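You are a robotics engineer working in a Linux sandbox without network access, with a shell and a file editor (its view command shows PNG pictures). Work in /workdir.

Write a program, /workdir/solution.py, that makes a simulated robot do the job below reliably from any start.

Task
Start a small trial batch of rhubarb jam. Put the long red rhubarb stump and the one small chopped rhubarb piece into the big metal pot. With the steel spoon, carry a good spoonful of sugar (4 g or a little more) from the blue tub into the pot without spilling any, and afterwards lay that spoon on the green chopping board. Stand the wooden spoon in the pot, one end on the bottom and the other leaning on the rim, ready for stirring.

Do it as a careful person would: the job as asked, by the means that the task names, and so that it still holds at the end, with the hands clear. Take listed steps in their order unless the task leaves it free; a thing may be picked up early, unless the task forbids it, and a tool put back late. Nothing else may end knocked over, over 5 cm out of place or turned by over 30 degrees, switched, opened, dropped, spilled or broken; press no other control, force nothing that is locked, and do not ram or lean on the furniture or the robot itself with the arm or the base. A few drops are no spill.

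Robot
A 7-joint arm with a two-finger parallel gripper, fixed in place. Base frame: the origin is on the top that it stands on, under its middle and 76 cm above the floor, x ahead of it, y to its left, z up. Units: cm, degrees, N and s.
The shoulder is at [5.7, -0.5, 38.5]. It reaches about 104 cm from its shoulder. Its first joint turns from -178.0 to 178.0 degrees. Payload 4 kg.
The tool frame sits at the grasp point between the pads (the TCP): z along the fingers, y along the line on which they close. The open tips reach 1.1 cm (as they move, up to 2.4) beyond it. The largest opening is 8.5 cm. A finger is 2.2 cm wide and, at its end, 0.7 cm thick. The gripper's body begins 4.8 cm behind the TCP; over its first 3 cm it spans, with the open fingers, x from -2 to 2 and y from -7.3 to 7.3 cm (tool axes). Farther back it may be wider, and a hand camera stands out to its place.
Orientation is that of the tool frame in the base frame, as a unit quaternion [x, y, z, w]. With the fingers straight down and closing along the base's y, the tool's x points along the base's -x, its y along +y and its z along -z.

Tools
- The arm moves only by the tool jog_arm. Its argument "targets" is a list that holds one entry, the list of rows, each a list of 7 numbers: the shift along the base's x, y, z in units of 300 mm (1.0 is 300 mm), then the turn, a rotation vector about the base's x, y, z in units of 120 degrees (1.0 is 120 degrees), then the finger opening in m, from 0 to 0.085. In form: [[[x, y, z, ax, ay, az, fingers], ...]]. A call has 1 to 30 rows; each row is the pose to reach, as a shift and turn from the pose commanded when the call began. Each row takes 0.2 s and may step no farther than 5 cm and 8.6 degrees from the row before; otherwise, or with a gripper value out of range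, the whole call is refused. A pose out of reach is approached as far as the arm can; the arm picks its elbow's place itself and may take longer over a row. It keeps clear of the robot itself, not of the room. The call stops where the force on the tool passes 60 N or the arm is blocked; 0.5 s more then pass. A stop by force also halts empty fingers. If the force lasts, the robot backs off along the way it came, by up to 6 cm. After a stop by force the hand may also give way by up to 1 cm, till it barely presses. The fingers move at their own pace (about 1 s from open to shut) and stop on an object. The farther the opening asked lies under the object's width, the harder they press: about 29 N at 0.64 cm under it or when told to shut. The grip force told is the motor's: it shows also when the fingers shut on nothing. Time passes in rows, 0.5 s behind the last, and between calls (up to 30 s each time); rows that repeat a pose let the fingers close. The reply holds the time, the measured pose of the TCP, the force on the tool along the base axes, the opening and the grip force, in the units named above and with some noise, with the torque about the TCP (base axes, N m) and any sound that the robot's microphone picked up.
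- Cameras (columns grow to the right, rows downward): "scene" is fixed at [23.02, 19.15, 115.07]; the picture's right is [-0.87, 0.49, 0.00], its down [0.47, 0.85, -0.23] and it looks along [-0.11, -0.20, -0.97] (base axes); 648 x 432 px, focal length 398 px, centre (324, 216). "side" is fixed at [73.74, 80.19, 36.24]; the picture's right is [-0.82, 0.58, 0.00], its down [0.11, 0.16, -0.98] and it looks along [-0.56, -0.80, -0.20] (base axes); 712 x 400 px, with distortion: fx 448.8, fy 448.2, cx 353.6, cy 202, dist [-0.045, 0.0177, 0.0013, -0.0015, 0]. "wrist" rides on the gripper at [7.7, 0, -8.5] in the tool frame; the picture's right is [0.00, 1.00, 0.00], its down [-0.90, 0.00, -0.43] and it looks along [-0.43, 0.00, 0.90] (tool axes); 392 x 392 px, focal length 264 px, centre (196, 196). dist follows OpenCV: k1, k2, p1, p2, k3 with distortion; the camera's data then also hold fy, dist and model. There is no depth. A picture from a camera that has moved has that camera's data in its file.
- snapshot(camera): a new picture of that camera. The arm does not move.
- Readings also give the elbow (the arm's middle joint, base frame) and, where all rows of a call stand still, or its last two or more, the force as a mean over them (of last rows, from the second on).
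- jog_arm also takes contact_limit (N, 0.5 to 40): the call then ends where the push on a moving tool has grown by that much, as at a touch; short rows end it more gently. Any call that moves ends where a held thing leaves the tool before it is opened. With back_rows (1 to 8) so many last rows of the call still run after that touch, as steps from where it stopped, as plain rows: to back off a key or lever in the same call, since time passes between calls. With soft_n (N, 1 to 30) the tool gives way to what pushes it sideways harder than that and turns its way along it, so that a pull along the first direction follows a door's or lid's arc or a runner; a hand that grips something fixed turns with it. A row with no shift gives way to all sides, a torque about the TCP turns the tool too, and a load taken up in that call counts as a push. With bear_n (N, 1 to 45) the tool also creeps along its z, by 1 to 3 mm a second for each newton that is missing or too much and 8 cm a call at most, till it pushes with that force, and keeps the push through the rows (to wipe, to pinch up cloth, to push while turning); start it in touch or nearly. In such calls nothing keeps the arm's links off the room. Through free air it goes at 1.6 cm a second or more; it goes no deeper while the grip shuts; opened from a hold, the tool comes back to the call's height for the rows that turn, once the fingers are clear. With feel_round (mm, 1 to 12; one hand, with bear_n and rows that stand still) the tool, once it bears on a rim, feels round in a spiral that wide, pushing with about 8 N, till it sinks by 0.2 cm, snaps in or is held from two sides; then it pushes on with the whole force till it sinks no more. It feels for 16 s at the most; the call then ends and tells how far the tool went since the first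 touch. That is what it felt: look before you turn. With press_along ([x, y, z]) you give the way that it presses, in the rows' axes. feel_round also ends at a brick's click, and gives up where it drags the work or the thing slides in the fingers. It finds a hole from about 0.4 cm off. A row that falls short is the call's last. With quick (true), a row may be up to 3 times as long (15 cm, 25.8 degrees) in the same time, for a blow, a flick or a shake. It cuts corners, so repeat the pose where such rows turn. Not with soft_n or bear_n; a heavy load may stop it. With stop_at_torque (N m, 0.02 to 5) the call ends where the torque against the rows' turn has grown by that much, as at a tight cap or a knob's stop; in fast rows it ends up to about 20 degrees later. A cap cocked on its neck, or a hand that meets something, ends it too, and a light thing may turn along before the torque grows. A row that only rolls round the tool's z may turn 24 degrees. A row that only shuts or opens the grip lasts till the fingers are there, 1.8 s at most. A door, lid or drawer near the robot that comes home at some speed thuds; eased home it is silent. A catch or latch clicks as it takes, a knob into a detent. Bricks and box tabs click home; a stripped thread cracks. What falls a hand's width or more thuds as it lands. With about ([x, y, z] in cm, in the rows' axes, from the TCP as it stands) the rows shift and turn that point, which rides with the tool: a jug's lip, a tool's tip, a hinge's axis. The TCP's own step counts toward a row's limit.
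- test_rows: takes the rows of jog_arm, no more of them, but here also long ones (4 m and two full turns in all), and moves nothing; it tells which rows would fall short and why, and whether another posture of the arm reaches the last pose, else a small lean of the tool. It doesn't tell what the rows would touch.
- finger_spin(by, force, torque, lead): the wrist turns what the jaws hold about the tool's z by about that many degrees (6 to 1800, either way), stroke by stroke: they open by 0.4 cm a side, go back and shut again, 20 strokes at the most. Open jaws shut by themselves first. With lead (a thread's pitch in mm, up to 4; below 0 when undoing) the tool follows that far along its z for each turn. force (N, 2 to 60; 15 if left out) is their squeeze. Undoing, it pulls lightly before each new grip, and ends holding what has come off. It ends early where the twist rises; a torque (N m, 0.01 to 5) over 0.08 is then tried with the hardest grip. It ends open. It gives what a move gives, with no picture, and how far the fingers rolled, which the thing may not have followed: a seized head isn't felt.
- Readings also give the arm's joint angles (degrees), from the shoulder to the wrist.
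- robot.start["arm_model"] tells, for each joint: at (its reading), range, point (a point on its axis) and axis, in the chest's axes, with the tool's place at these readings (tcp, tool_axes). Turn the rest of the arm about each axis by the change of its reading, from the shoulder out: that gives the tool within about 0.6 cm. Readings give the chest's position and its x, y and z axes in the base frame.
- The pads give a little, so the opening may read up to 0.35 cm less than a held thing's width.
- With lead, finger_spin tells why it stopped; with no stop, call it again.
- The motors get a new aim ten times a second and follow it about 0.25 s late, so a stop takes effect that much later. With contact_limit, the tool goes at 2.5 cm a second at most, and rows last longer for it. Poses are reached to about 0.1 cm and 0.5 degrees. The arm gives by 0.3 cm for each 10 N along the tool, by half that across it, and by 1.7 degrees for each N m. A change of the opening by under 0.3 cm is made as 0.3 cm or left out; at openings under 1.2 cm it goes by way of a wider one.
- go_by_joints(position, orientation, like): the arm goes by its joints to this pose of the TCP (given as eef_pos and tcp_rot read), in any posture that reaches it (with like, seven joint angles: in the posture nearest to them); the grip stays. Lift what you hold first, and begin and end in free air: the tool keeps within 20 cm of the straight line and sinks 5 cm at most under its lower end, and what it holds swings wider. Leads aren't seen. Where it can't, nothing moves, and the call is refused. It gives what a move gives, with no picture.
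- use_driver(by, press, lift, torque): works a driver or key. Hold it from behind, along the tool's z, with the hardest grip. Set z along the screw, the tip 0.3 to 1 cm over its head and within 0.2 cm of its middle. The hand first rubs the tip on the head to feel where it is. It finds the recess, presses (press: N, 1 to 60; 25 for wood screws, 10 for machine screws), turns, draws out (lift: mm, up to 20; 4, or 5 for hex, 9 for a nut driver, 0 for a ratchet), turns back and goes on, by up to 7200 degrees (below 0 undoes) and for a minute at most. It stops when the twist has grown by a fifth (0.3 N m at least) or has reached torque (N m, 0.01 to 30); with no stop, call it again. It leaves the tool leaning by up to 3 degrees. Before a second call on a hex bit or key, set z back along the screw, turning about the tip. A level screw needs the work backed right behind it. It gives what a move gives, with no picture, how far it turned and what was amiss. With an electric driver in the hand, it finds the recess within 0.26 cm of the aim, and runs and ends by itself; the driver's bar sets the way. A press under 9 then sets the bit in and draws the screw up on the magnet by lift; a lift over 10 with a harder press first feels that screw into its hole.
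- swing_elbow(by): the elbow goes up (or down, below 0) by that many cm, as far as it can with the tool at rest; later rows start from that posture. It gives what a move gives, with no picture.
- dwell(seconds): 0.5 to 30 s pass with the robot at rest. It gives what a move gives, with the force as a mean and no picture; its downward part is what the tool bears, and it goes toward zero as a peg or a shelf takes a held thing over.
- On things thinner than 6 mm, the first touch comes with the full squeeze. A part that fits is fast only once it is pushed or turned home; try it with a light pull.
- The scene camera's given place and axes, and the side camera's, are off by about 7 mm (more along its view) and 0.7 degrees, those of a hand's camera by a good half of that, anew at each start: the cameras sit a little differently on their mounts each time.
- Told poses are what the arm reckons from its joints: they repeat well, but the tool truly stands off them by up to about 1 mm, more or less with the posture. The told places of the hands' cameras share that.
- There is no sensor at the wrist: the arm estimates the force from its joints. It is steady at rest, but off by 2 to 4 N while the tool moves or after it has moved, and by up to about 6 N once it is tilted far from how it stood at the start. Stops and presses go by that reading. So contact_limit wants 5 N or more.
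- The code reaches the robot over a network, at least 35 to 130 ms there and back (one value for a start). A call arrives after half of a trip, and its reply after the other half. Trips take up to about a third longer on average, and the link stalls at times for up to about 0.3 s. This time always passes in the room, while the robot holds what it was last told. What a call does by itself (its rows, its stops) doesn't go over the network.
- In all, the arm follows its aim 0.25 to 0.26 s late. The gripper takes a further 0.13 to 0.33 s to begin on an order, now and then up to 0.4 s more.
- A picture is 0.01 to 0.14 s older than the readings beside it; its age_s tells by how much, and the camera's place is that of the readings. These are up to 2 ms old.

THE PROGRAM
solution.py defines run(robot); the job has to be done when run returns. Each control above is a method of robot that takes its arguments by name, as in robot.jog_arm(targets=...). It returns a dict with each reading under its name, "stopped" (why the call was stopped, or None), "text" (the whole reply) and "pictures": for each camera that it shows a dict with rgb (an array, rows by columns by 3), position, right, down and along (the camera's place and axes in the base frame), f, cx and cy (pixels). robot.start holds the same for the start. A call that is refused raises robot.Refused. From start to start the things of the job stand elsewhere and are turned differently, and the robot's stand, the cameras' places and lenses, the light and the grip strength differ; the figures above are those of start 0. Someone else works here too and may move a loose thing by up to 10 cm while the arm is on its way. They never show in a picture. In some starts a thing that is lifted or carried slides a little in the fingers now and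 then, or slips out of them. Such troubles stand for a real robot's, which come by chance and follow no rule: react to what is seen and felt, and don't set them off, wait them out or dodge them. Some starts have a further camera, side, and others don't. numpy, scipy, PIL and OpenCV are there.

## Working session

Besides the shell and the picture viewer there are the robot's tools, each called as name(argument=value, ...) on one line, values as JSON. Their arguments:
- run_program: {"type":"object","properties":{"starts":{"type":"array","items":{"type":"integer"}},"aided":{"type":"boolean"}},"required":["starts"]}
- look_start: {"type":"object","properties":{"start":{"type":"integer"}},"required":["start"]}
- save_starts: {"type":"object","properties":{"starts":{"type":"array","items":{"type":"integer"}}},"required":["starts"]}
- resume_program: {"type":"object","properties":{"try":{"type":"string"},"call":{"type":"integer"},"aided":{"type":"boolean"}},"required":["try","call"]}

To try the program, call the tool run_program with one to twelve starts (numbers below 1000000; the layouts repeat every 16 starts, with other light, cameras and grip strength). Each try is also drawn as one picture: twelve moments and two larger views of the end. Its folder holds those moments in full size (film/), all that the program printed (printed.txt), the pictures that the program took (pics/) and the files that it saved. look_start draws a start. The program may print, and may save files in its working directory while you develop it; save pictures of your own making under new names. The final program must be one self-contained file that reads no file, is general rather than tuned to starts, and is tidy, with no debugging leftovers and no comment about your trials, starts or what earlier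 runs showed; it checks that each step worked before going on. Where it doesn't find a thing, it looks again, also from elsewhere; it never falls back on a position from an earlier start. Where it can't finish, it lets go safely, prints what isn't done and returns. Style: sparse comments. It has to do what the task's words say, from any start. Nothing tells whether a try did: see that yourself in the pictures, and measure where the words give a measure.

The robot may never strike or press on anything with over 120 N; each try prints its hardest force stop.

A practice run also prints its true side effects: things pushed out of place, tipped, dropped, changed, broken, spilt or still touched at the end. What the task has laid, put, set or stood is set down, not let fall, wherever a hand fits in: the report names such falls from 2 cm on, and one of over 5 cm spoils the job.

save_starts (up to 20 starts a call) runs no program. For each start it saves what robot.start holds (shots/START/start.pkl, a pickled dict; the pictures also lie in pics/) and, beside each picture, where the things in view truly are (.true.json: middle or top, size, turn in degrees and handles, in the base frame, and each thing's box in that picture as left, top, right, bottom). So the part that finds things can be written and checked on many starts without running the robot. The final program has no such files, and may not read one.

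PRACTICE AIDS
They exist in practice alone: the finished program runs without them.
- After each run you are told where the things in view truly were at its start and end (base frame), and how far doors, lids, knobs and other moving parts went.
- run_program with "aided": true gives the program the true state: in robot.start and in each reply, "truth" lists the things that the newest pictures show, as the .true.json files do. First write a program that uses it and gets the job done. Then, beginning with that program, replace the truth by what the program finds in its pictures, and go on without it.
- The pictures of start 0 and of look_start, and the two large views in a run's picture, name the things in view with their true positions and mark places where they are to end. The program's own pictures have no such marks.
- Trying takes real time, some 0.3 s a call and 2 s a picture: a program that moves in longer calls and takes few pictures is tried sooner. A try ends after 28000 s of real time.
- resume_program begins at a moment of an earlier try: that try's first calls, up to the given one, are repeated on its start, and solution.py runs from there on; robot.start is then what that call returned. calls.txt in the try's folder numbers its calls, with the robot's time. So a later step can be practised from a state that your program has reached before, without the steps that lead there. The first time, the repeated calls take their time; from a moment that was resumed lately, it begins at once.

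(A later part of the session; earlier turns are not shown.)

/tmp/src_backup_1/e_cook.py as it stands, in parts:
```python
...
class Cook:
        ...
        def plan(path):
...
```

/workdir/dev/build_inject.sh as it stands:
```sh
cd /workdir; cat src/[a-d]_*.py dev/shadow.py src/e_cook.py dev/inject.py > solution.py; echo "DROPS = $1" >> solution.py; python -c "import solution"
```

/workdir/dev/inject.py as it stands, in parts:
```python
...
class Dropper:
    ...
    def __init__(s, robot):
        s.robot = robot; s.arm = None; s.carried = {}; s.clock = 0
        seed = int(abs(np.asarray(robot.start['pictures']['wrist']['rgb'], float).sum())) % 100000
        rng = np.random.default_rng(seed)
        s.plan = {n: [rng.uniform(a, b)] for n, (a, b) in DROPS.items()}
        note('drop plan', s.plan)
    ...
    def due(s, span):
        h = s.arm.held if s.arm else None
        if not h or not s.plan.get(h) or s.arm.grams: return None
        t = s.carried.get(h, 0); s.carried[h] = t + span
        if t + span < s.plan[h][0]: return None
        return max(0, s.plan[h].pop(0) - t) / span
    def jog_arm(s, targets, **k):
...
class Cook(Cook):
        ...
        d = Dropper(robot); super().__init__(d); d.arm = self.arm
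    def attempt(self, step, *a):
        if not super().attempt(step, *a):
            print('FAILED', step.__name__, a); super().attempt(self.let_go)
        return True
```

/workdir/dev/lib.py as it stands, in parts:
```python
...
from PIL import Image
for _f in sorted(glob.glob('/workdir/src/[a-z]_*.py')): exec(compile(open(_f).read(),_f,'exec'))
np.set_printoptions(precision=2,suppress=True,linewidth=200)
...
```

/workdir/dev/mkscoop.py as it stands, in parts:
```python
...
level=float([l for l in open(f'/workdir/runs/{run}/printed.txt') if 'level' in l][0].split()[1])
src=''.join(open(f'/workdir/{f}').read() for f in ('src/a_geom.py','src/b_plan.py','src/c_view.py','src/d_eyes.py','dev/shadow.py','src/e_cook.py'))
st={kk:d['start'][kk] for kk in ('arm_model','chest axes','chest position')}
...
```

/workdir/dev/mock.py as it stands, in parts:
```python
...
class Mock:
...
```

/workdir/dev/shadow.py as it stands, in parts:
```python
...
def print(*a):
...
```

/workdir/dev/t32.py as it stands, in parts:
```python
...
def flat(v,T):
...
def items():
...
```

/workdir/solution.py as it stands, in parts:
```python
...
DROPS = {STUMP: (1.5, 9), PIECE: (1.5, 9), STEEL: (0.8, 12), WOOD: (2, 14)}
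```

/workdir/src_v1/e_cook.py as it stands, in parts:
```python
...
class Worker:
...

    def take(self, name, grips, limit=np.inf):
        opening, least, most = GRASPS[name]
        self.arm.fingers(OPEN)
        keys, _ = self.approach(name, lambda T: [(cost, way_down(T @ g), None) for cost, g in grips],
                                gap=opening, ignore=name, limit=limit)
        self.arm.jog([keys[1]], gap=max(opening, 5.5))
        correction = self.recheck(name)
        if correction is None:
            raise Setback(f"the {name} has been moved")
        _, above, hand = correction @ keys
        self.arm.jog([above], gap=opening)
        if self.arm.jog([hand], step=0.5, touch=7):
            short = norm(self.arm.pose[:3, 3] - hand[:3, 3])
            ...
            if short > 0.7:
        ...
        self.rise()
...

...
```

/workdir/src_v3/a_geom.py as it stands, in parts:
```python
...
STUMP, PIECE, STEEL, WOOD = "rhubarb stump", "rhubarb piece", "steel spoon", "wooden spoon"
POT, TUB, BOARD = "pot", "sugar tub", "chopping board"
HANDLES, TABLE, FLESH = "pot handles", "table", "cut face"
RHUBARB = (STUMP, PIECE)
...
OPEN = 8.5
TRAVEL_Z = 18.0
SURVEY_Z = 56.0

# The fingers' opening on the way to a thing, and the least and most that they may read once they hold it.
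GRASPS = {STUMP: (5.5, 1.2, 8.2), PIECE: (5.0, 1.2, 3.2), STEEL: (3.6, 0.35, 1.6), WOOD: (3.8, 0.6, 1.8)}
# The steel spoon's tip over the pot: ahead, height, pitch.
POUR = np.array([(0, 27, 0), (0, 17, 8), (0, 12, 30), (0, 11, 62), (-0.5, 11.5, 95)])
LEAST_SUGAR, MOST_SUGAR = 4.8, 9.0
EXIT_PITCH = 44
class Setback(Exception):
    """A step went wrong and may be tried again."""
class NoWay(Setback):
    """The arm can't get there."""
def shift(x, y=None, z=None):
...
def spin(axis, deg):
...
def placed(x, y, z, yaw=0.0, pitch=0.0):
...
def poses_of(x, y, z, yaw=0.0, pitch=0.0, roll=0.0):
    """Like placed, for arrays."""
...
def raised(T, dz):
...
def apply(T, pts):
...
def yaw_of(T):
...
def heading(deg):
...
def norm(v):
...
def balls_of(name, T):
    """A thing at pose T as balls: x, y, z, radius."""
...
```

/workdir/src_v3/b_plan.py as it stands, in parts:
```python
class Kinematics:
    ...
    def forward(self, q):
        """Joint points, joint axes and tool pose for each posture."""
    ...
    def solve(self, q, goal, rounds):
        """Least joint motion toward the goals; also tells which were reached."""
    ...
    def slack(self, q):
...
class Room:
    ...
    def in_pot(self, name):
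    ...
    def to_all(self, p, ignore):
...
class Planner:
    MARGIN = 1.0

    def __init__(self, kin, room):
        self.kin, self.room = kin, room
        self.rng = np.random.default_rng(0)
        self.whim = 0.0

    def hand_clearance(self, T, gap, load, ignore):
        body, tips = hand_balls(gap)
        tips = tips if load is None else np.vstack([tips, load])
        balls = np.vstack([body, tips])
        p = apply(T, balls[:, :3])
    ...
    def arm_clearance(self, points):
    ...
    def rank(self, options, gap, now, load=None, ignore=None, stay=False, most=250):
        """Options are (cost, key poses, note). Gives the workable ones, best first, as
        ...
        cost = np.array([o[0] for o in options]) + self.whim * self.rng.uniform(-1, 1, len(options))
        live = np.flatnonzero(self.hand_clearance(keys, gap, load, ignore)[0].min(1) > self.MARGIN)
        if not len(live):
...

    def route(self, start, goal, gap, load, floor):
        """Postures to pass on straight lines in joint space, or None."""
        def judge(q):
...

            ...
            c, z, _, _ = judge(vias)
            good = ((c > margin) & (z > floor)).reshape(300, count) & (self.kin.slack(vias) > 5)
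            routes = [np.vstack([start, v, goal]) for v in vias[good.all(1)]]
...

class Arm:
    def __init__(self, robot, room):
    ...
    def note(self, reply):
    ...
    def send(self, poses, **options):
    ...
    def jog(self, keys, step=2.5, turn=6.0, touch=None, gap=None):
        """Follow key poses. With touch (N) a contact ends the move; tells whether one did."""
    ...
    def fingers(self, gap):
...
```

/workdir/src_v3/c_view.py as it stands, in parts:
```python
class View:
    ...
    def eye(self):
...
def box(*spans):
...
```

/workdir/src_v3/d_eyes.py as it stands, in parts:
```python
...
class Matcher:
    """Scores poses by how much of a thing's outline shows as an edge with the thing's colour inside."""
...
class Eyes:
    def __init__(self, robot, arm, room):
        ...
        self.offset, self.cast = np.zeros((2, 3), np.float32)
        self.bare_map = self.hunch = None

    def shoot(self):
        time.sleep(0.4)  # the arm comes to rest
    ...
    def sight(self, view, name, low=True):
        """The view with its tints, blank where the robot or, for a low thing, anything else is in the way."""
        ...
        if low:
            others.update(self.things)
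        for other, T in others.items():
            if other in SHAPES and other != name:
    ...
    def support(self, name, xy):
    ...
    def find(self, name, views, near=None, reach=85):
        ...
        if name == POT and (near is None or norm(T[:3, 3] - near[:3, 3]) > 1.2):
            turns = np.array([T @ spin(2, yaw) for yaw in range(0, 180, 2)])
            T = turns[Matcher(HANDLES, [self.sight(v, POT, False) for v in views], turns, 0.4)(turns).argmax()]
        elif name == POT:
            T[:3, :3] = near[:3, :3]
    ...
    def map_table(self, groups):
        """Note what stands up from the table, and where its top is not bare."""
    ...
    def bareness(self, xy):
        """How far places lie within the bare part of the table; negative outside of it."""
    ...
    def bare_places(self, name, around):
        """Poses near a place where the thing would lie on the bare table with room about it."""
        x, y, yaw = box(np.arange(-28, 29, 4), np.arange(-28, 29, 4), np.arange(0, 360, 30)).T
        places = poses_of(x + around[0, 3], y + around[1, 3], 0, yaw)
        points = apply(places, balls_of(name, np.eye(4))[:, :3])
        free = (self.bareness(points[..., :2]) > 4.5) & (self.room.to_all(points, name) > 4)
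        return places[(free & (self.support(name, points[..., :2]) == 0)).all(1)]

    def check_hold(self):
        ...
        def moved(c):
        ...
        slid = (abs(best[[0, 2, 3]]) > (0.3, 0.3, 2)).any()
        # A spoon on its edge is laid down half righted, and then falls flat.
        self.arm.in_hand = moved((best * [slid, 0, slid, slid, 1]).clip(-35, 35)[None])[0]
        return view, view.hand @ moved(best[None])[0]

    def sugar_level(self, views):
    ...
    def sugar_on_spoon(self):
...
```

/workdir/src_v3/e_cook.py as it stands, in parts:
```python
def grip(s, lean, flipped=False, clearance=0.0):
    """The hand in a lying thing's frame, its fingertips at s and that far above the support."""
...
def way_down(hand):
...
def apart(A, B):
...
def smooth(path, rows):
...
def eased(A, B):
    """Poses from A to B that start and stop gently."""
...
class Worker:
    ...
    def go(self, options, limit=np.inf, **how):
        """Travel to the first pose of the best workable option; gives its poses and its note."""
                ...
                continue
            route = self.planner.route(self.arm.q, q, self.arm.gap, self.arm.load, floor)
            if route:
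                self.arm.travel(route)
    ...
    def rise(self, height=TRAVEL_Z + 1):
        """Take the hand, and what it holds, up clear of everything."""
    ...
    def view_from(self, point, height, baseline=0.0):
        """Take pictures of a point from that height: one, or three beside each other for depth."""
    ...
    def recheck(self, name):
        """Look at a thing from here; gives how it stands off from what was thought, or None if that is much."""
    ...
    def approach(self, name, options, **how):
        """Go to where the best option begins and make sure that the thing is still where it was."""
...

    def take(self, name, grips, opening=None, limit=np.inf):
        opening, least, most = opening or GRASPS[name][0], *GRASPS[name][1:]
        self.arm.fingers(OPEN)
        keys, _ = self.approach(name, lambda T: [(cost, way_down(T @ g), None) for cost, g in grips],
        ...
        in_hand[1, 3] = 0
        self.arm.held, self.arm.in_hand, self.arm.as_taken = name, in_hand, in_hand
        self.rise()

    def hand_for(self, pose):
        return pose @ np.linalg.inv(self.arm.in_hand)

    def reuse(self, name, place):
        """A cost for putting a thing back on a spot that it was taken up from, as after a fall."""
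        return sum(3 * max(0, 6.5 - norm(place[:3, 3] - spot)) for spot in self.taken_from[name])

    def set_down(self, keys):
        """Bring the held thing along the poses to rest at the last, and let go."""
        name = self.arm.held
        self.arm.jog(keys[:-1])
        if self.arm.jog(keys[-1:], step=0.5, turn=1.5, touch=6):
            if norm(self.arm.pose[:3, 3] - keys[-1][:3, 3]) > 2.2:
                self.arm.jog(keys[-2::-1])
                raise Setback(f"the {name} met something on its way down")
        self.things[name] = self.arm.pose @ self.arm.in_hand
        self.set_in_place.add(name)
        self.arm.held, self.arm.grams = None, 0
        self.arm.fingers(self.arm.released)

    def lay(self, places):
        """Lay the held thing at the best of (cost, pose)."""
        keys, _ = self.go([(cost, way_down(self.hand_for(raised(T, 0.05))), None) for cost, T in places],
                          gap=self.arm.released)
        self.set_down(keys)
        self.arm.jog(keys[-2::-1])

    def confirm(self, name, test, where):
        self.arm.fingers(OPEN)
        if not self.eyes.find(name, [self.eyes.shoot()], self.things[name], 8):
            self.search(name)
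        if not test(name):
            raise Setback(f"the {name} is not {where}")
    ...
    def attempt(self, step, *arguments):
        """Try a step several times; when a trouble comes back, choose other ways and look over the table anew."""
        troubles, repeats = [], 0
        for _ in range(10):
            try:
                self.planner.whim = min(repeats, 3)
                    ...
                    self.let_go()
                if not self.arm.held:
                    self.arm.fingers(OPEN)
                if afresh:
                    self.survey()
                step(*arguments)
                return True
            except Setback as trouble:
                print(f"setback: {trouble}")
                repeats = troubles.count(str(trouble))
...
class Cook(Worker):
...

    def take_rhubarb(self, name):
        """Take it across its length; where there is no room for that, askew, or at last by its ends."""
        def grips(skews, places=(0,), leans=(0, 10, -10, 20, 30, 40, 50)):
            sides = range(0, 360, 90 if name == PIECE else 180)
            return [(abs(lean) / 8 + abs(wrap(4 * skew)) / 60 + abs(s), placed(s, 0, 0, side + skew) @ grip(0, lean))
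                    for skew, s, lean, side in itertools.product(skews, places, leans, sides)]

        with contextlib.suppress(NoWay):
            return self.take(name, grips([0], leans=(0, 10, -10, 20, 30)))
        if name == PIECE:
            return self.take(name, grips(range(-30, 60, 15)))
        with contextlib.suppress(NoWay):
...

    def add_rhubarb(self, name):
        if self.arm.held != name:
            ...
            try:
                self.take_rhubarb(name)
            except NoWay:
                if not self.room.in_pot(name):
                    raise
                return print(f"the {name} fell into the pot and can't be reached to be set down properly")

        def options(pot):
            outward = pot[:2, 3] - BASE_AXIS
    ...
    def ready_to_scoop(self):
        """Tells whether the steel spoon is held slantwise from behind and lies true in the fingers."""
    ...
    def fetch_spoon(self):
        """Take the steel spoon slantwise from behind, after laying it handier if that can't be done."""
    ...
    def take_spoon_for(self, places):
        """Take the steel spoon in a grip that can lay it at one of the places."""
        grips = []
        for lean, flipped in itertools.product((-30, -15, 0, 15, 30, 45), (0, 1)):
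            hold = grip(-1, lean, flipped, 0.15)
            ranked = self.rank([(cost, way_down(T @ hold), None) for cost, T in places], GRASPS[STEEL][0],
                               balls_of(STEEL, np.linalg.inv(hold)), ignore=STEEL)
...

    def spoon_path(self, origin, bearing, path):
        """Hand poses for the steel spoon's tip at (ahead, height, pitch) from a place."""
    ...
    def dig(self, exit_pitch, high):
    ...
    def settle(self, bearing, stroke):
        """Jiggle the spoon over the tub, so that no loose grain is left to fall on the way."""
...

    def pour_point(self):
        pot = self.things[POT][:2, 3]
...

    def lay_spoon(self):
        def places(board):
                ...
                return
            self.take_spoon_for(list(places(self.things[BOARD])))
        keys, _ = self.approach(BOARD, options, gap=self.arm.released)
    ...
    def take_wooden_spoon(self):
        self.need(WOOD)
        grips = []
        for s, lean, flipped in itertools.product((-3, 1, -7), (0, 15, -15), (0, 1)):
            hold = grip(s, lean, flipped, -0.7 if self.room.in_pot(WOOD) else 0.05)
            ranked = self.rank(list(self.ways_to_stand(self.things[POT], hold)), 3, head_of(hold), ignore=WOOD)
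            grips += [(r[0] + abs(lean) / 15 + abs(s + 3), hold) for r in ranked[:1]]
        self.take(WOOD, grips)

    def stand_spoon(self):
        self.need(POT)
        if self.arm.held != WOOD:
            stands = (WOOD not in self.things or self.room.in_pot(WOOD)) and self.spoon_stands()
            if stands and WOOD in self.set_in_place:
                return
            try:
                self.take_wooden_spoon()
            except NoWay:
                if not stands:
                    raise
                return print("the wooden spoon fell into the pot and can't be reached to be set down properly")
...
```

```bash
cd /workdir && python - <<'E'
import re
def sub(p, pairs):
    s=open(p).read()
    for a,b in pairs:
        assert s.count(a)==1,(s.count(a),a)
        s=s.replace(a,b)
    open(p,'w').write(s)
def cut(p,a,b,new):
    s=open(p).read(); i=s.index(a); j=s.index(b,i); open(p,'w').write(s[:i]+new+s[j:])

sub('src/a_geom.py',[("TRAVEL_Z = 18.0\n","CARRY_Z = 7.0\nTRAVEL_Z = 18.0\n"),
("STUMP: (5.5, 1.2, 8.2)","STUMP: (5.5, 1.2, 4.2)"),
('''# The steel spoon's tip over the pot: ahead, height, pitch.
POUR = np.array([(0, 27, 0), (0, 17, 8), (0, 12, 30), (0, 11, 62), (-0.5, 11.5, 95)])
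''','''# The steel spoon's tip as it is emptied into a vessel: ahead, height, pitch.
POURS = {POT: np.array([(0, 27, 0), (0, 17, 8), (0, 12, 30), (0, 11, 62), (-0.5, 11.5, 95)]),
         TUB: np.array([(2, 22, 0), (2, 18.5, 20), (1, 16, 45), (0, 14, 62), (-0.5, 14, 75)])}
''')])

sub('src/b_plan.py',[('''    MARGIN = 1.0

''',''),
('''        self.whim = 0.0
''','''        self.whim = 0

    @property
    def margin(self):
        return max(0.2, 1 - 0.4 * self.whim)
''')])
s=open('src/b_plan.py').read().replace('self.MARGIN','self.margin'); open('src/b_plan.py','w').write(s)
cut('src/b_plan.py','    def route(self','class Arm:','''    def judge(self, q, gap, load):
        """For each posture the clearance, the lowest point's height, how upright the hand is, and its place."""
        points, _, T = self.kin.forward(q)
        clear, low = self.hand_clearance(T, gap, load, None)
        return np.minimum(clear, self.arm_clearance(points)), low, -T[:, 2, 2], T[:, :3, 3]

    def free(self, route, gap, load, floor, margin):
        clear, low, upright, ends = self.judge(route[[0, -1]], gap, load)
        for a, b in zip(route, route[1:]):
            c, z, up, tcp = self.judge(np.linspace(a, b, int(abs(b - a).max() / 4) + 2), gap, load)
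            need = np.minimum(margin, (clear - 0.3 + 0.2 * norm(tcp[:, None] - ends)).min(1))
            if not ((c > need) & (z > min(low.min() - 0.5, floor)) & (up > upright.min() - 0.25)).all():
                return False
        return True

    def short_route(self, start, goal, gap, load):
        """Postures that keep the tool near the straight line and low, or None."""
        clear, _, _, ends = self.judge(np.array([start, goal]), gap, load)
        share = np.linspace(0, 1, 4)[:, None]
        for arch in (0, 4, 8, 13) if clear.min() > 2 else ():
            q = start + share * (goal - start)
            T = self.kin.forward(q)[2]
            T[1:3, :3, 3] = ends[0] + share[1:3] * (ends[1] - ends[0]) + (0, 0, arch)
            q, reached = self.kin.solve(q, T, 6)
            if reached.all() and self.kin.slack(q).min() > 5 and self.free(q, gap, load, CARRY_Z, 3):
                return list(q[1:])
        return None

    def route(self, start, goal, gap, load, floor):
        """Postures to pass on straight lines in joint space, or None."""
        def length(r):
            return norm(np.diff(self.kin.forward(r)[2][:, :3, 3], axis=0)).sum() + norm(np.diff(r, axis=0)).sum() / 4

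        for margin, spread, count in ((3.5, 12, 1), (3.5, 25, 1), (3.5, 25, 2), (1.5, 20, 1), (1.5, 35, 2)):
            if self.free(np.array([start, goal]), gap, load, floor, margin):
                return [goal]
            share = np.sort(self.rng.uniform(0.1, 0.9, (300, count, 1)), 1)
            vias = start + share * (goal - start) + self.rng.normal(0, spread, (300, count, 7))
            c, z, _, _ = self.judge(vias, gap, load)
            good = ((c > margin) & (z > TRAVEL_Z)).reshape(300, count) & (self.kin.slack(vias) > 5)
            for r in sorted((np.vstack([start, v, goal]) for v in vias[good.all(1)]), key=length)[:40]:
                if self.free(r, gap, load, floor, margin):
                    return list(r[1:])
        return None


''')
sub('src/b_plan.py',[("(z > TRAVEL_Z)).reshape","(z > floor)).reshape")])

sub('src/d_eyes.py',[
('''            others.update(self.things)
''','''            others.update({k: T for k, T in self.things.items() if name not in RHUBARB or k not in (STEEL, WOOD)})
'''),
('''            turns = np.array([T @ spin(2, yaw) for yaw in range(0, 180, 2)])
            T = turns[Matcher(HANDLES, [self.sight(v, POT, False) for v in views], turns, 0.4)(turns).argmax()]
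''','''            yaws = np.arange(-90, 90, 2)
            turns = poses_of(*T[:3, 3], yaws + (0 if near is None else yaw_of(near)))
            values = Matcher(HANDLES, [self.sight(v, POT, False) for v in views], turns, 0.4)(turns)
            T = turns[(values - (near is not None) * abs(yaws) / 400).argmax()]
'''),
('''        x, y, yaw = box(np.arange(-28, 29, 4), np.arange(-28, 29, 4), np.arange(0, 360, 30)).T
        places = poses_of(x + around[0, 3], y + around[1, 3], 0, yaw)
        points = apply(places, balls_of(name, np.eye(4))[:, :3])
        free = (self.bareness(points[..., :2]) > 4.5) & (self.room.to_all(points, name) > 4)
        return places[(free & (self.support(name, points[..., :2]) == 0)).all(1)]
''','''        grid = box(np.arange(-60, 61, 4), np.arange(-60, 61, 4), np.arange(0, 360, 30))
        x, y, yaw = grid[np.argsort(norm(grid[:, :2]))].T
        places = poses_of(x + around[0, 3], y + around[1, 3], 0, yaw)
        points = apply(places, balls_of(name, np.eye(4))[:, :3])
        free = (self.bareness(points[..., :2]) > 4.5) & (self.room.to_all(points, name) > 4)
        return places[(free & (self.support(name, points[..., :2]) == 0)).all(1)][:300]
'''),
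('''        # A spoon on its edge is laid down half righted, and then falls flat.
        self.arm.in_hand = moved((best * [slid, 0, slid, slid, 1]).clip(-35, 35)[None])[0]
''','''        if not self.arm.grams or self.arm.gap < 0.5:
            self.roll = best[4].clip(-35, 35)  # a spoon on its edge is laid down half righted, and then falls flat
        self.arm.in_hand = moved(np.array([[*best[:4] * [slid, 0, slid, slid], self.roll]]))[0]
'''),
("        self.bare_map = self.hunch = None\n","        self.bare_map = self.hunch = None\n        self.roll = 0\n")])

p='src/e_cook.py'
sub(p,[('''            route = self.planner.route(self.arm.q, q, self.arm.gap, self.arm.load, floor)
''','''            route = self.arm.held and self.planner.short_route(self.arm.q, q, self.arm.gap, self.arm.load)
            if not route:
                self.rise()
                route = self.planner.route(self.arm.q, q, self.arm.gap, self.arm.load, floor)
'''),
('''    def take(self, name, grips, opening=None, limit=np.inf):
        opening, least, most = opening or GRASPS[name][0], *GRASPS[name][1:]
''','''    def take(self, name, grips, limit=np.inf):
        opening, least, most = GRASPS[name]
'''),
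('''        self.arm.held, self.arm.in_hand, self.arm.as_taken = name, in_hand, in_hand
        self.rise()
''','''        self.arm.held, self.arm.in_hand, self.arm.as_taken = name, in_hand, in_hand
        self.rise(CARRY_Z + 0.5)

    def drag_free(self, name, grips):
        """Press on a thing that is hemmed in, and draw it to where one of the grips has room."""
        presses = [(lean / 30 - ahead, spin(2, yaw) @ grip(ahead, lean * (1 - 2 * flipped), flipped, 1.2))
                   for yaw, lean, flipped, ahead in box(range(0, 360, 30), (20, 35, 45), (0, 1), (0.9, 0.2))]

        def moves(T):
            for way, far in itertools.product(range(0, 360, 20), (3, 5, 7, 10)):
                move = np.append(far * heading(way), 0)
                balls = np.vstack([balls_of(name, shift(share * move) @ T) for share in (0.3, 0.65, 1)])
                under = self.eyes.support(name, balls[:, :2])
                level = (under <= T[2, 3] + 0.1) & ((under > 0) | (self.eyes.bareness(balls[:, :2]) > -1))
                keys = np.array([way_down(shift(move) @ T @ g) for _, g in grips])
                room = self.planner.hand_clearance(keys, GRASPS[name][0], None, name)[0].min(1).max()
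                if room > 1.2 and level.all() and (self.room.to_all(balls[:, :3], name) > 0.8).all():
                    yield far / 4 + 2 * max(0, 2.5 - room), shift(move)

        def options(T):
            for (cost, move), (more, g) in itertools.product(sorted(moves(T), key=lambda m: m[0])[:6], presses):
                yield cost + more, [*way_down(T @ g), move @ T @ g], None

        (_, above, press, end), _ = self.approach(name, options, gap=0.1, ignore=name)
        self.arm.fingers(0)
        self.arm.jog([above])
        self.arm.jog([press @ shift(0, 0, -1.5), raised(press, -0.8)], step=0.4, touch=6)
        here, move = self.arm.pose, end[:3, 3] - press[:3, 3]
        self.arm.send([shift(share * move) @ here for share in np.linspace(-0.3, 1, 26).clip(0)],
                      bear_n=8, press_along=[0, 0, -1])
        self.things[name] = shift(move) @ self.things[name]
        self.taken_from[name].append(self.things[name][:3, 3] - move)
        self.arm.jog([raised(self.arm.pose, 2.5)])
        self.rise()
'''),
('''        keys, _ = self.go([(cost, way_down(self.hand_for(raised(T, 0.05))), None) for cost, T in places],
                          gap=self.arm.released)
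        self.set_down(keys)
        self.arm.jog(keys[-2::-1])
''','''        keys, _ = self.go([(cost, [self.hand_for(raised(T, 0.05)) @ shift(0, 0, -back) for back in (10, 4, 0)], None)
                           for cost, T in places], gap=self.arm.released)
        self.set_down(keys)
        self.arm.jog(keys[-2::-1])
        self.rise()

    def handy_places(self, name, around, wanted):
        """Bare places, with their costs, from which a spoon can be taken in the wanted grip."""
        places = self.eyes.bare_places(name, around)
        options = [(apart(T, around)[0] / 15, way_down(T @ wanted), k) for k, T in enumerate(places)]
        ranked = self.planner.rank(options, GRASPS[name][0], self.arm.q, ignore=name)
        return [(cost, places[k]) for k, cost in {k: cost for cost, _, k, _ in ranked[::-1]}.items()]

    def spoon_grip(self, name, s, lean, flipped):
        stands = abs(self.things[name][2, 0]) > 0.3
        return grip(s, lean, flipped, -0.7 if stands else 0.15 if name == STEEL else 0.05)

    def take_to_lay(self, name, places):
        """Take a spoon in a grip that can lay it at one of the places."""
        grips, spots = [], (-1, 1, -3, -5.5) if name == STEEL else (-1, 2, 5, -4, -8)
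        for lean, flipped in itertools.product((-45, -30, -15, 0, 15, 30, 45), (0, 1)):
            hold = grip(-1, lean, flipped, 0.15)
            ranked = self.rank([(cost, way_down(T @ hold), None) for cost, T in places], GRASPS[name][0],
                               balls_of(name, np.linalg.inv(hold)), ignore=name)
            grips += [(r[0] + abs(s) / 2, self.spoon_grip(name, s, lean, flipped)) for r in ranked[:1] for s in spots]
        try:
            self.take(name, grips)
        except NoWay:
            if self.planner.whim < 2 or not grips:
                raise
            self.drag_free(name, grips)
            self.take(name, grips)
'''),
("for _ in range(10):\n            try","for _ in range(12):\n            try"),
])
cut(p,"    def take_rhubarb(self","    def add_rhubarb",'''    def take_rhubarb(self, name):
        grips = [(abs(lean) / 8 + abs(skew) / 6, spin(2, side + skew) @ grip(0, lean))
                 for side in range(0, 360, 90 if name == PIECE else 180)
                 for lean, skew in itertools.product((0, 10, -10, 20, -20, 30), (0, 15, -15))]
        try:
            self.take(name, grips)
        except NoWay:
            self.drag_free(name, grips)
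            self.take(name, grips)

''')
sub(p,[('''            try:
                self.take_rhubarb(name)
            except NoWay:
                if not self.room.in_pot(name):
                    raise
                return print(f"the {name} fell into the pot and can't be reached to be set down properly")
''','''            try:
                self.take_rhubarb(name)
            except NoWay:
                if not self.room.in_pot(name) or self.planner.whim < 2:
                    raise
                return print(f"the {name} fell into the pot and can't be reached to be set down properly")
''')])
cut(p,"        if not self.arm.held:\n            with contextlib","    def spoon_path",'''        if not self.arm.held:
            with contextlib.suppress(NoWay):
                return self.take(STEEL, scooping, limit=5)
            self.take_to_lay(STEEL, self.handy_places(STEEL, self.things[STEEL], scooping[0][1]))
        self.lay(self.handy_places(STEEL, self.origin, scooping[0][1]))
        self.take(STEEL, scooping)

''')
cut(p,"    def pour_point(self","    def lay_spoon",'''    def pour_point(self, vessel):
        middle = self.things[vessel][:2, 3]
        toward = self.things[STUMP][:2, 3] - middle if vessel == POT and self.room.in_pot(STUMP) else np.zeros(2)
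        return middle + toward * 2 / max(norm(toward), 2)

    def ways_to_pour(self, vessel, bearing, before):
        for turn in range(-90, 91, 15):
            pouring = self.spoon_path(self.pour_point(vessel), bearing + turn, POURS[vessel])
            yield abs(turn) / 70, before + pouring, bearing + turn

    def scoop(self):
        def options(tub):
            for bearing, high in itertools.product(range(0, 360, 15), (0, 8)):
                keys = self.spoon_path(tub[:2, 3], bearing, [(0, 25 + high, 0), *self.dig(EXIT_PITCH, high)])
                for cost, whole, _ in list(self.ways_to_pour(POT, bearing, keys))[::3]:
                    yield cost + high / 4, whole, (bearing, high)

        _, (bearing, high) = self.approach(TUB, options, ignore=TUB)
        exit_pitch, tub = EXIT_PITCH, self.things[TUB][:2, 3]
        for _ in range(4):
            keys = [self.arm.pose, *self.spoon_path(tub, bearing, self.dig(exit_pitch, high))] * self.ready_to_scoop()
            if not keys or not self.rank(list(self.ways_to_pour(POT, bearing, keys)), stay=True, ignore=TUB):
                raise Setback("the steel spoon has slid in the fingers")
            path = smooth(self.dig(exit_pitch, high), (5, 5, 6, 4, 5, 5, 10, 4, 5, 6))
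            poses, in_hand = self.spoon_path(tub, bearing, path), self.arm.in_hand
            self.arm.jog(poses[:1])
            self.arm.grams = 0.1
            self.arm.jog(poses[1:], turn=7)
            self.settle(bearing, 0.6 if high else 1.0)
            self.arm.grams = max(0.1, self.eyes.sugar_on_spoon())
            print(f"about {self.arm.grams:.1f} g of sugar on the spoon")
            if LEAST_SUGAR <= self.poured + self.arm.grams <= MOST_SUGAR:
                break
            if apart(in_hand, self.arm.in_hand)[0] < 0.5:
                exit_pitch += 5 if self.poured + self.arm.grams > MOST_SUGAR else -5

    def carry_over(self, vessel):
        """Carry the spoon level to above a vessel; gives its bearing there."""
        for _ in range(4):
            options = self.ways_to_pour(vessel, yaw_of(self.arm.pose @ self.arm.in_hand), [self.arm.pose])
            ranked = self.rank(list(options), stay=True, ignore=TUB)
            if not ranked:
                raise NoWay("no clear way to pour")
            _, keys, bearing, _ = ranked[0]
            self.arm.jog(eased(self.arm.pose, keys[1]))
            if self.recheck(vessel) is not None:
                return bearing
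        raise Setback(f"the {vessel} does not stay put")

    def pour(self, vessel):
        bearing, point, grams = self.carry_over(vessel), self.pour_point(vessel), self.arm.grams
        self.arm.jog(self.spoon_path(point, bearing, smooth(POURS[vessel], (10, 8, 10, 8))))
        self.arm.send([raised(self.arm.pose, dz) for dz in (1.2, 0, 1.2, 0, 0, 0)])
        self.arm.jog(self.spoon_path(point, bearing, smooth(POURS[vessel][::-1], (5, 5, 4, 5))))
        left = self.eyes.sugar_on_spoon()
        self.arm.grams = min(left, grams) if left > 2 else 0
        if vessel == POT:
            self.poured, self.sugar_spot = self.poured + grams - self.arm.grams, point - self.things[POT][:2, 3]

    def add_sugar(self):
        self.need(POT, TUB)
        if self.sugar_level is None:
            self.sugar_level = self.eyes.sugar_level(self.view_from(self.things[TUB][:3, 3] + [0, 0, 10], 24, 2.5))
        if not self.arm.grams and self.poured < LEAST_SUGAR:
            for _ in range(3):
                if self.ready_to_scoop():
                    break
                self.fetch_spoon()
            self.scoop()
        if self.arm.grams > 1:
            with contextlib.suppress(NoWay):
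                self.pour(POT)
        if self.arm.grams:
            self.pour(TUB)
        if self.poured < LEAST_SUGAR:
            raise Setback("there is not enough sugar in the pot yet")

''')
sub(p,[("self.take_spoon_for(list(places(self.things[BOARD])))","self.take_to_lay(STEEL, list(places(self.things[BOARD])))"),
('''        self.need(WOOD)
        grips = []
        for s, lean, flipped in itertools.product((-3, 1, -7), (0, 15, -15), (0, 1)):
            hold = grip(s, lean, flipped, -0.7 if self.room.in_pot(WOOD) else 0.05)
''','''        grips = []
        for s, lean, flipped in itertools.product((-3, 1, -7), (0, 15, -15), (0, 1)):
            hold = self.spoon_grip(WOOD, s, lean, flipped)
'''),
('''        self.take(WOOD, grips)

''','''        self.take(WOOD, grips)

    def fetch_wooden_spoon(self):
        """Take the wooden spoon so that it can be stood, after laying it handier if that can't be done."""
        self.need(WOOD)
        with contextlib.suppress(NoWay):
            return self.take_wooden_spoon()
        self.take_to_lay(WOOD, self.handy_places(WOOD, self.things[WOOD], grip(-3, 15)))
        self.lay(self.handy_places(WOOD, self.origin, grip(-3, 15)))
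        self.take_wooden_spoon()

'''),
('''                self.take_wooden_spoon()
            except NoWay:
                if not stands:
''','''                self.fetch_wooden_spoon()
            except NoWay:
                if not stands or self.arm.held or self.planner.whim < 2:
'''),
('''            keys = [self.arm.pose, *self.spoon_path(tub, bearing, self.dig(exit_pitch, high))] * self.ready_to_scoop()
            if not keys or not self.rank(list(self.ways_to_pour(POT, bearing, keys)), stay=True, ignore=TUB):
''','''            ready = self.ready_to_scoop()
            keys = [self.arm.pose, *self.spoon_path(tub, bearing, self.dig(exit_pitch, high))]
            if not ready or not self.rank(list(self.ways_to_pour(POT, bearing, keys)), stay=True, ignore=TUB):
''')])
E
sh dev/mockall.sh
```

```text
      1 == start 0 [-4.  26.6] -90
      1 calls 127 sim s 341 cpu 8.5 worst clearance (1.1, 121) slack (15, 0, [-29.0, 23.0, -67.0, 68.0, 22.0, 102.0, 148.0])
      1 == start 1 [ 5.4 27.1] 72
      1 calls 124 sim s 324 cpu 7.4 worst clearance (1.5, 53) slack (8, 90, [-51.0, 16.0, -2.0, 143.0, 45.0, 26.0, 52.0])
      1 == start 2 [ 5.  32.2] -132
      1 calls 125 sim s 335 cpu 7.4 worst clearance (1.1, 119) slack (15, 26, [26.0, -23.0, 4.0, 86.0, 26.0, 102.0, -54.0])
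      1 == start 3 [ 6.2 27.6] -83
      1 calls 124 sim s 341 cpu 7.1 worst clearance (1.1, 118) slack (14, 25, [26.0, -23.0, 4.0, 86.0, 26.0, 103.0, -54.0])
      1 == start 4 [22.9  1.4] -175
      1 calls 105 sim s 300 cpu 5.4 worst clearance (1.5, 91) slack (14, 25, [26.0, -23.0, 4.0, 86.0, 26.0, 103.0, -54.0])
      1 == start 5 [10.9 34.5] 80
      1 calls 122 sim s 317 cpu 7.7 worst clearance (1.1, 116) slack (14, 0, [-23.0, 23.0, -66.0, 66.0, 21.0, 103.0, 144.0])
      1 == start 6 [13.7 27.6] -90
      1 calls 124 sim s 333 cpu 8.5 worst clearance (1.1, 118) slack (7, 0, [113.0, -32.0, 70.0, 68.0, 42.0, 110.0, 155.0])
      1 == start 7 [-4.9 36.8] -160
      1 calls 124 sim s 326 cpu 10.5 worst clearance (1.1, 118) slack (14, 25, [26.0, -23.0, 4.0, 86.0, 26.0, 103.0, -54.0])
      1 == start 8 [ 1.6 35.3] 106
      1 calls 123 sim s 330 cpu 7.3 worst clearance (1.1, 117) slack (14, 25, [26.0, -23.0, 4.0, 86.0, 26.0, 103.0, -54.0])
      1 == start 9 [ 1.9 38.2] -11
      1 calls 123 sim s 333 cpu 7.4 worst clearance (1.1, 117) slack (14, 25, [26.0, -23.0, 4.0, 86.0, 26.0, 103.0, -54.0])
      1 == start 10 [ 6.2 27.3] 128
      1 calls 126 sim s 322 cpu 7.5 worst clearance (1.5, 53) slack (8, 91, [-51.0, 16.0, -2.0, 143.0, 46.0, 26.0, 52.0])
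      1 == start 11 [ 5.3 28.3] -37
      1 calls 125 sim s 331 cpu 7.5 worst clearance (1.1, 119) slack (14, 25, [26.0, -23.0, 4.0, 86.0, 26.0, 103.0, -54.0])
      1 == start 12 [ 9.1 33.7] 163
      1 calls 108 sim s 295 cpu 4.3 worst clearance (1.5, 53) slack (9, 74, [-55.0, 17.0, -3.0, 143.0, 42.0, 24.0, 58.0])
      1 == start 13 [ 7.7 35.7] -128
      1 calls 125 sim s 329 cpu 8.0 worst clearance (1.5, 53) slack (9, 91, [-55.0, 17.0, -3.0, 143.0, 42.0, 24.0, 58.0])
      1 == start 14 [ 5.  39.7] 176
      1 calls 123 sim s 333 cpu 8.6 worst clearance (1.1, 117) slack (14, 25, [26.0, -23.0, 4.0, 86.0, 26.0, 103.0, -54.0])
      1 == start 15 [ 4.  31.1] -33
      1 calls 127 sim s 344 cpu 8.5 worst clearance (1.1, 121) slack (14, 25, [26.0, -23.0, 4.0, 86.0, 26.0, 103.0, -54.0])
```

```bash
cd /workdir && cat > dev/ed.py <<'E'
def sub(p, pairs):
    s=open(p).read()
    for a,b in pairs:
        assert s.count(a)==1,(s.count(a),a)
        s=s.replace(a,b)
    open(p,'w').write(s)
def cut(p,a,b,new):
    s=open(p).read(); i=s.index(a); j=s.index(b,i); open(p,'w').write(s[:i]+new+s[j:])
A,B,C,D,E=('/workdir/src/'+n for n in ('a_geom.py','b_plan.py','c_view.py','d_eyes.py','e_cook.py'))
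E
python - <<'X'
exec(open('/workdir/dev/ed.py').read())
cut(E,"    def pour(self, vessel):","    def add_sugar",'''    def pour(self, vessel):
        bearing, point = self.carry_over(vessel), self.pour_point(vessel)
        for _ in range(3):
            self.arm.jog(self.spoon_path(point, bearing, smooth(POURS[vessel], (10, 8, 10, 8))))
            if vessel == POT:
                self.poured, self.sugar_spot = self.poured + self.arm.grams, point - self.things[POT][:2, 3]
            self.arm.grams = 0
            self.arm.send([raised(self.arm.pose, dz) for dz in (1.2, 0, 1.2, 0, 0, 0)])
            self.arm.jog(self.spoon_path(point, bearing, smooth(POURS[vessel][::-1], (5, 5, 4, 5))))
            if self.eyes.sugar_on_spoon() < 2:
                break

''')
sub('/workdir/dev/inject.py',[("[rng.uniform(a, b)] for n, (a, b) in DROPS.items()","list(rng.uniform(a, b, c).round(1)) for n, (a, b, c) in DROPS.items()"),
("        return max(0, s.plan[h].pop(0) - t) / span","        s.carried[h] = 0\n        return max(0, s.plan[h].pop(0) - t) / span"),
("        if not super().attempt(step, *a):","        if step.__name__ in SKIP: return True\n        if not super().attempt(step, *a):"),
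("    def attempt(self, step, *a):","    def drag_free(self, name, grips):\n        note('DRAG', name, (np.linalg.inv(self.things[POT]) @ self.things[name])[:3, 3]); super().drag_free(name, grips); note('  dragged to', (np.linalg.inv(self.things[POT]) @ self.things[name])[:3, 3])\n    def attempt(self, step, *a):")])
open('/workdir/dev/build_inject.sh','w').write('cd /workdir; cat src/[a-d]_*.py dev/shadow.py src/e_cook.py dev/inject.py > solution.py; echo "DROPS = $1" >> solution.py; echo "SKIP = \'$2\'" >> solution.py; python -c "import solution"\n')
X
cat > dev/reach.py <<'E'
exec(open('/workdir/dev/mock.py').read().rsplit("if __name__",1)[0])
class Stop(Exception): pass
class Cook(Cook):
    def recheck(s,name): raise Stop
    def drag_free(s,*a): s.stage='drag'; super().drag_free(*a)
if __name__=='__main__':
  name={'s':STUMP,'p':PIECE}[sys.argv[1]]; rng=np.random.default_rng(0)
  for zone in ('in','out'):
    rows=[]; t=time.time()
    for n in (0,10,4):
        r=Mock(n); c=Cook(r); c.things.update({k:r.world[k] for k in (POT,TUB,BOARD,WOOD,STEEL)}); c.eyes.map_table(None); pot=c.things[POT]
        toward=np.degrees(np.arctan2(*(c.things[BOARD]-pot)[1::-1,3])); cnt=0
        while cnt<16:
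            rad=np.sqrt(rng.uniform(5**2,11**2)) if zone=='in' else rng.uniform(12,20); a=toward+(rng.uniform(-180,180) if zone=='in' else rng.uniform(-30,25))
            T=placed(*(pot[:2,3]+rad*heading(a)),.5*(zone=='in'),rng.uniform(0,360)); b=balls_of(name,T)
            if (c.room.to_all(b[:,:3],name)-b[:,3]).min()<-.1: continue
            c.things[name]=T; cnt+=1; res='fail'
            for whim in (0,2):
                c.planner.whim=whim; c.stage='take'
                try: c.take_rhubarb(name)
                except Stop: res=c.stage+str(whim); break
                except NoWay: pass
            rows.append((res,round(rad,1)))
    import collections; print(name,zone,collections.Counter(r[0] for r in rows),sorted(r[1] for r in rows if r[0]=='fail'),round((time.time()-t)/48,1),'s')
E
export OMP_NUM_THREADS=1; python dev/reach.py s > /tmp/s.txt 2>&1 & python dev/reach.py p; wait; cat /tmp/s.txt
```

```text
rhubarb piece in Counter({'take0': 20, 'drag2': 10, 'drag0': 8, 'take2': 6, 'fail': 4}) [np.float64(9.0), np.float64(9.3), np.float64(10.1), np.float64(10.1)] 0.5 s
rhubarb piece out Counter({'take0': 33, 'drag0': 14, 'drag2': 1}) [] 0.2 s
rhubarb stump in Counter({'drag0': 16, 'take0': 15, 'drag2': 13, 'fail': 4}) [np.float64(6.6), np.float64(7.4), np.float64(7.6), np.float64(8.9)] 0.4 s
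rhubarb stump out Counter({'drag0': 23, 'take0': 18, 'fail': 6, 'take2': 1}) [15.0, 15.5, 15.8, 16.2, 16.8, 19.8] 0.3 s
```

```bash
cd /workdir && python - <<'X'
exec(open('/workdir/dev/ed.py').read())
sub(E,[('''            for (cost, move), (more, g) in itertools.product(sorted(moves(T), key=lambda m: m[0])[:6], presses):
                yield cost + more, [*way_down(T @ g), move @ T @ g], None
''','''            best = sorted(moves(T), key=lambda m: m[0])[:6]
            for (cost, move), (more, g), s in itertools.product(best, presses, [0] if name == PIECE else (0, -2, 2)):
                press = T @ shift(s, 0, 0) @ g
                yield cost + more + abs(s) / 2, [*way_down(press), move @ press], None
''')])
X
sed -i 's/rows.append((res,round(rad,1)))/rows.append((res,(round(float(rad),1),round(a%360),round(float(wrap(2*(yaw_of(T)-a))\/2)),n)))/' dev/reach.py
export OMP_NUM_THREADS=1; python dev/reach.py s > /tmp/s.txt 2>&1 & python dev/reach.py p; wait; cat /tmp/s.txt
```

```text
rhubarb piece in Counter({'take0': 20, 'drag2': 10, 'drag0': 8, 'take2': 6, 'fail': 4}) [(9.0, 16, 46, 10), (9.3, 5, 9, 0), (10.1, 241, 35, 10), (10.1, 351, 28, 0)] 0.5 s
rhubarb piece out Counter({'take0': 33, 'drag0': 14, 'drag2': 1}) [] 0.2 s
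rhubarb stump in Counter({'drag0': 19, 'take0': 15, 'drag2': 12, 'fail': 2}) [(7.4, 5, -55, 10), (8.9, 1, 86, 10)] 0.5 s
rhubarb stump out Counter({'drag0': 23, 'take0': 18, 'fail': 6, 'take2': 1}) [(15.0, 187, 76, 4), (15.5, 101, 80, 10), (15.8, 107, 58, 10), (16.2, 104, 71, 0), (16.8, 192, 56, 4), (19.8, 108, 58, 10)] 0.5 s
```

```bash
cd /workdir && sh dev/build_inject.sh "{STUMP: (4, 10, 2), PIECE: (4, 10, 2)}" "add_sugar lay_spoon stand_spoon"
```

```text
(no output)
```

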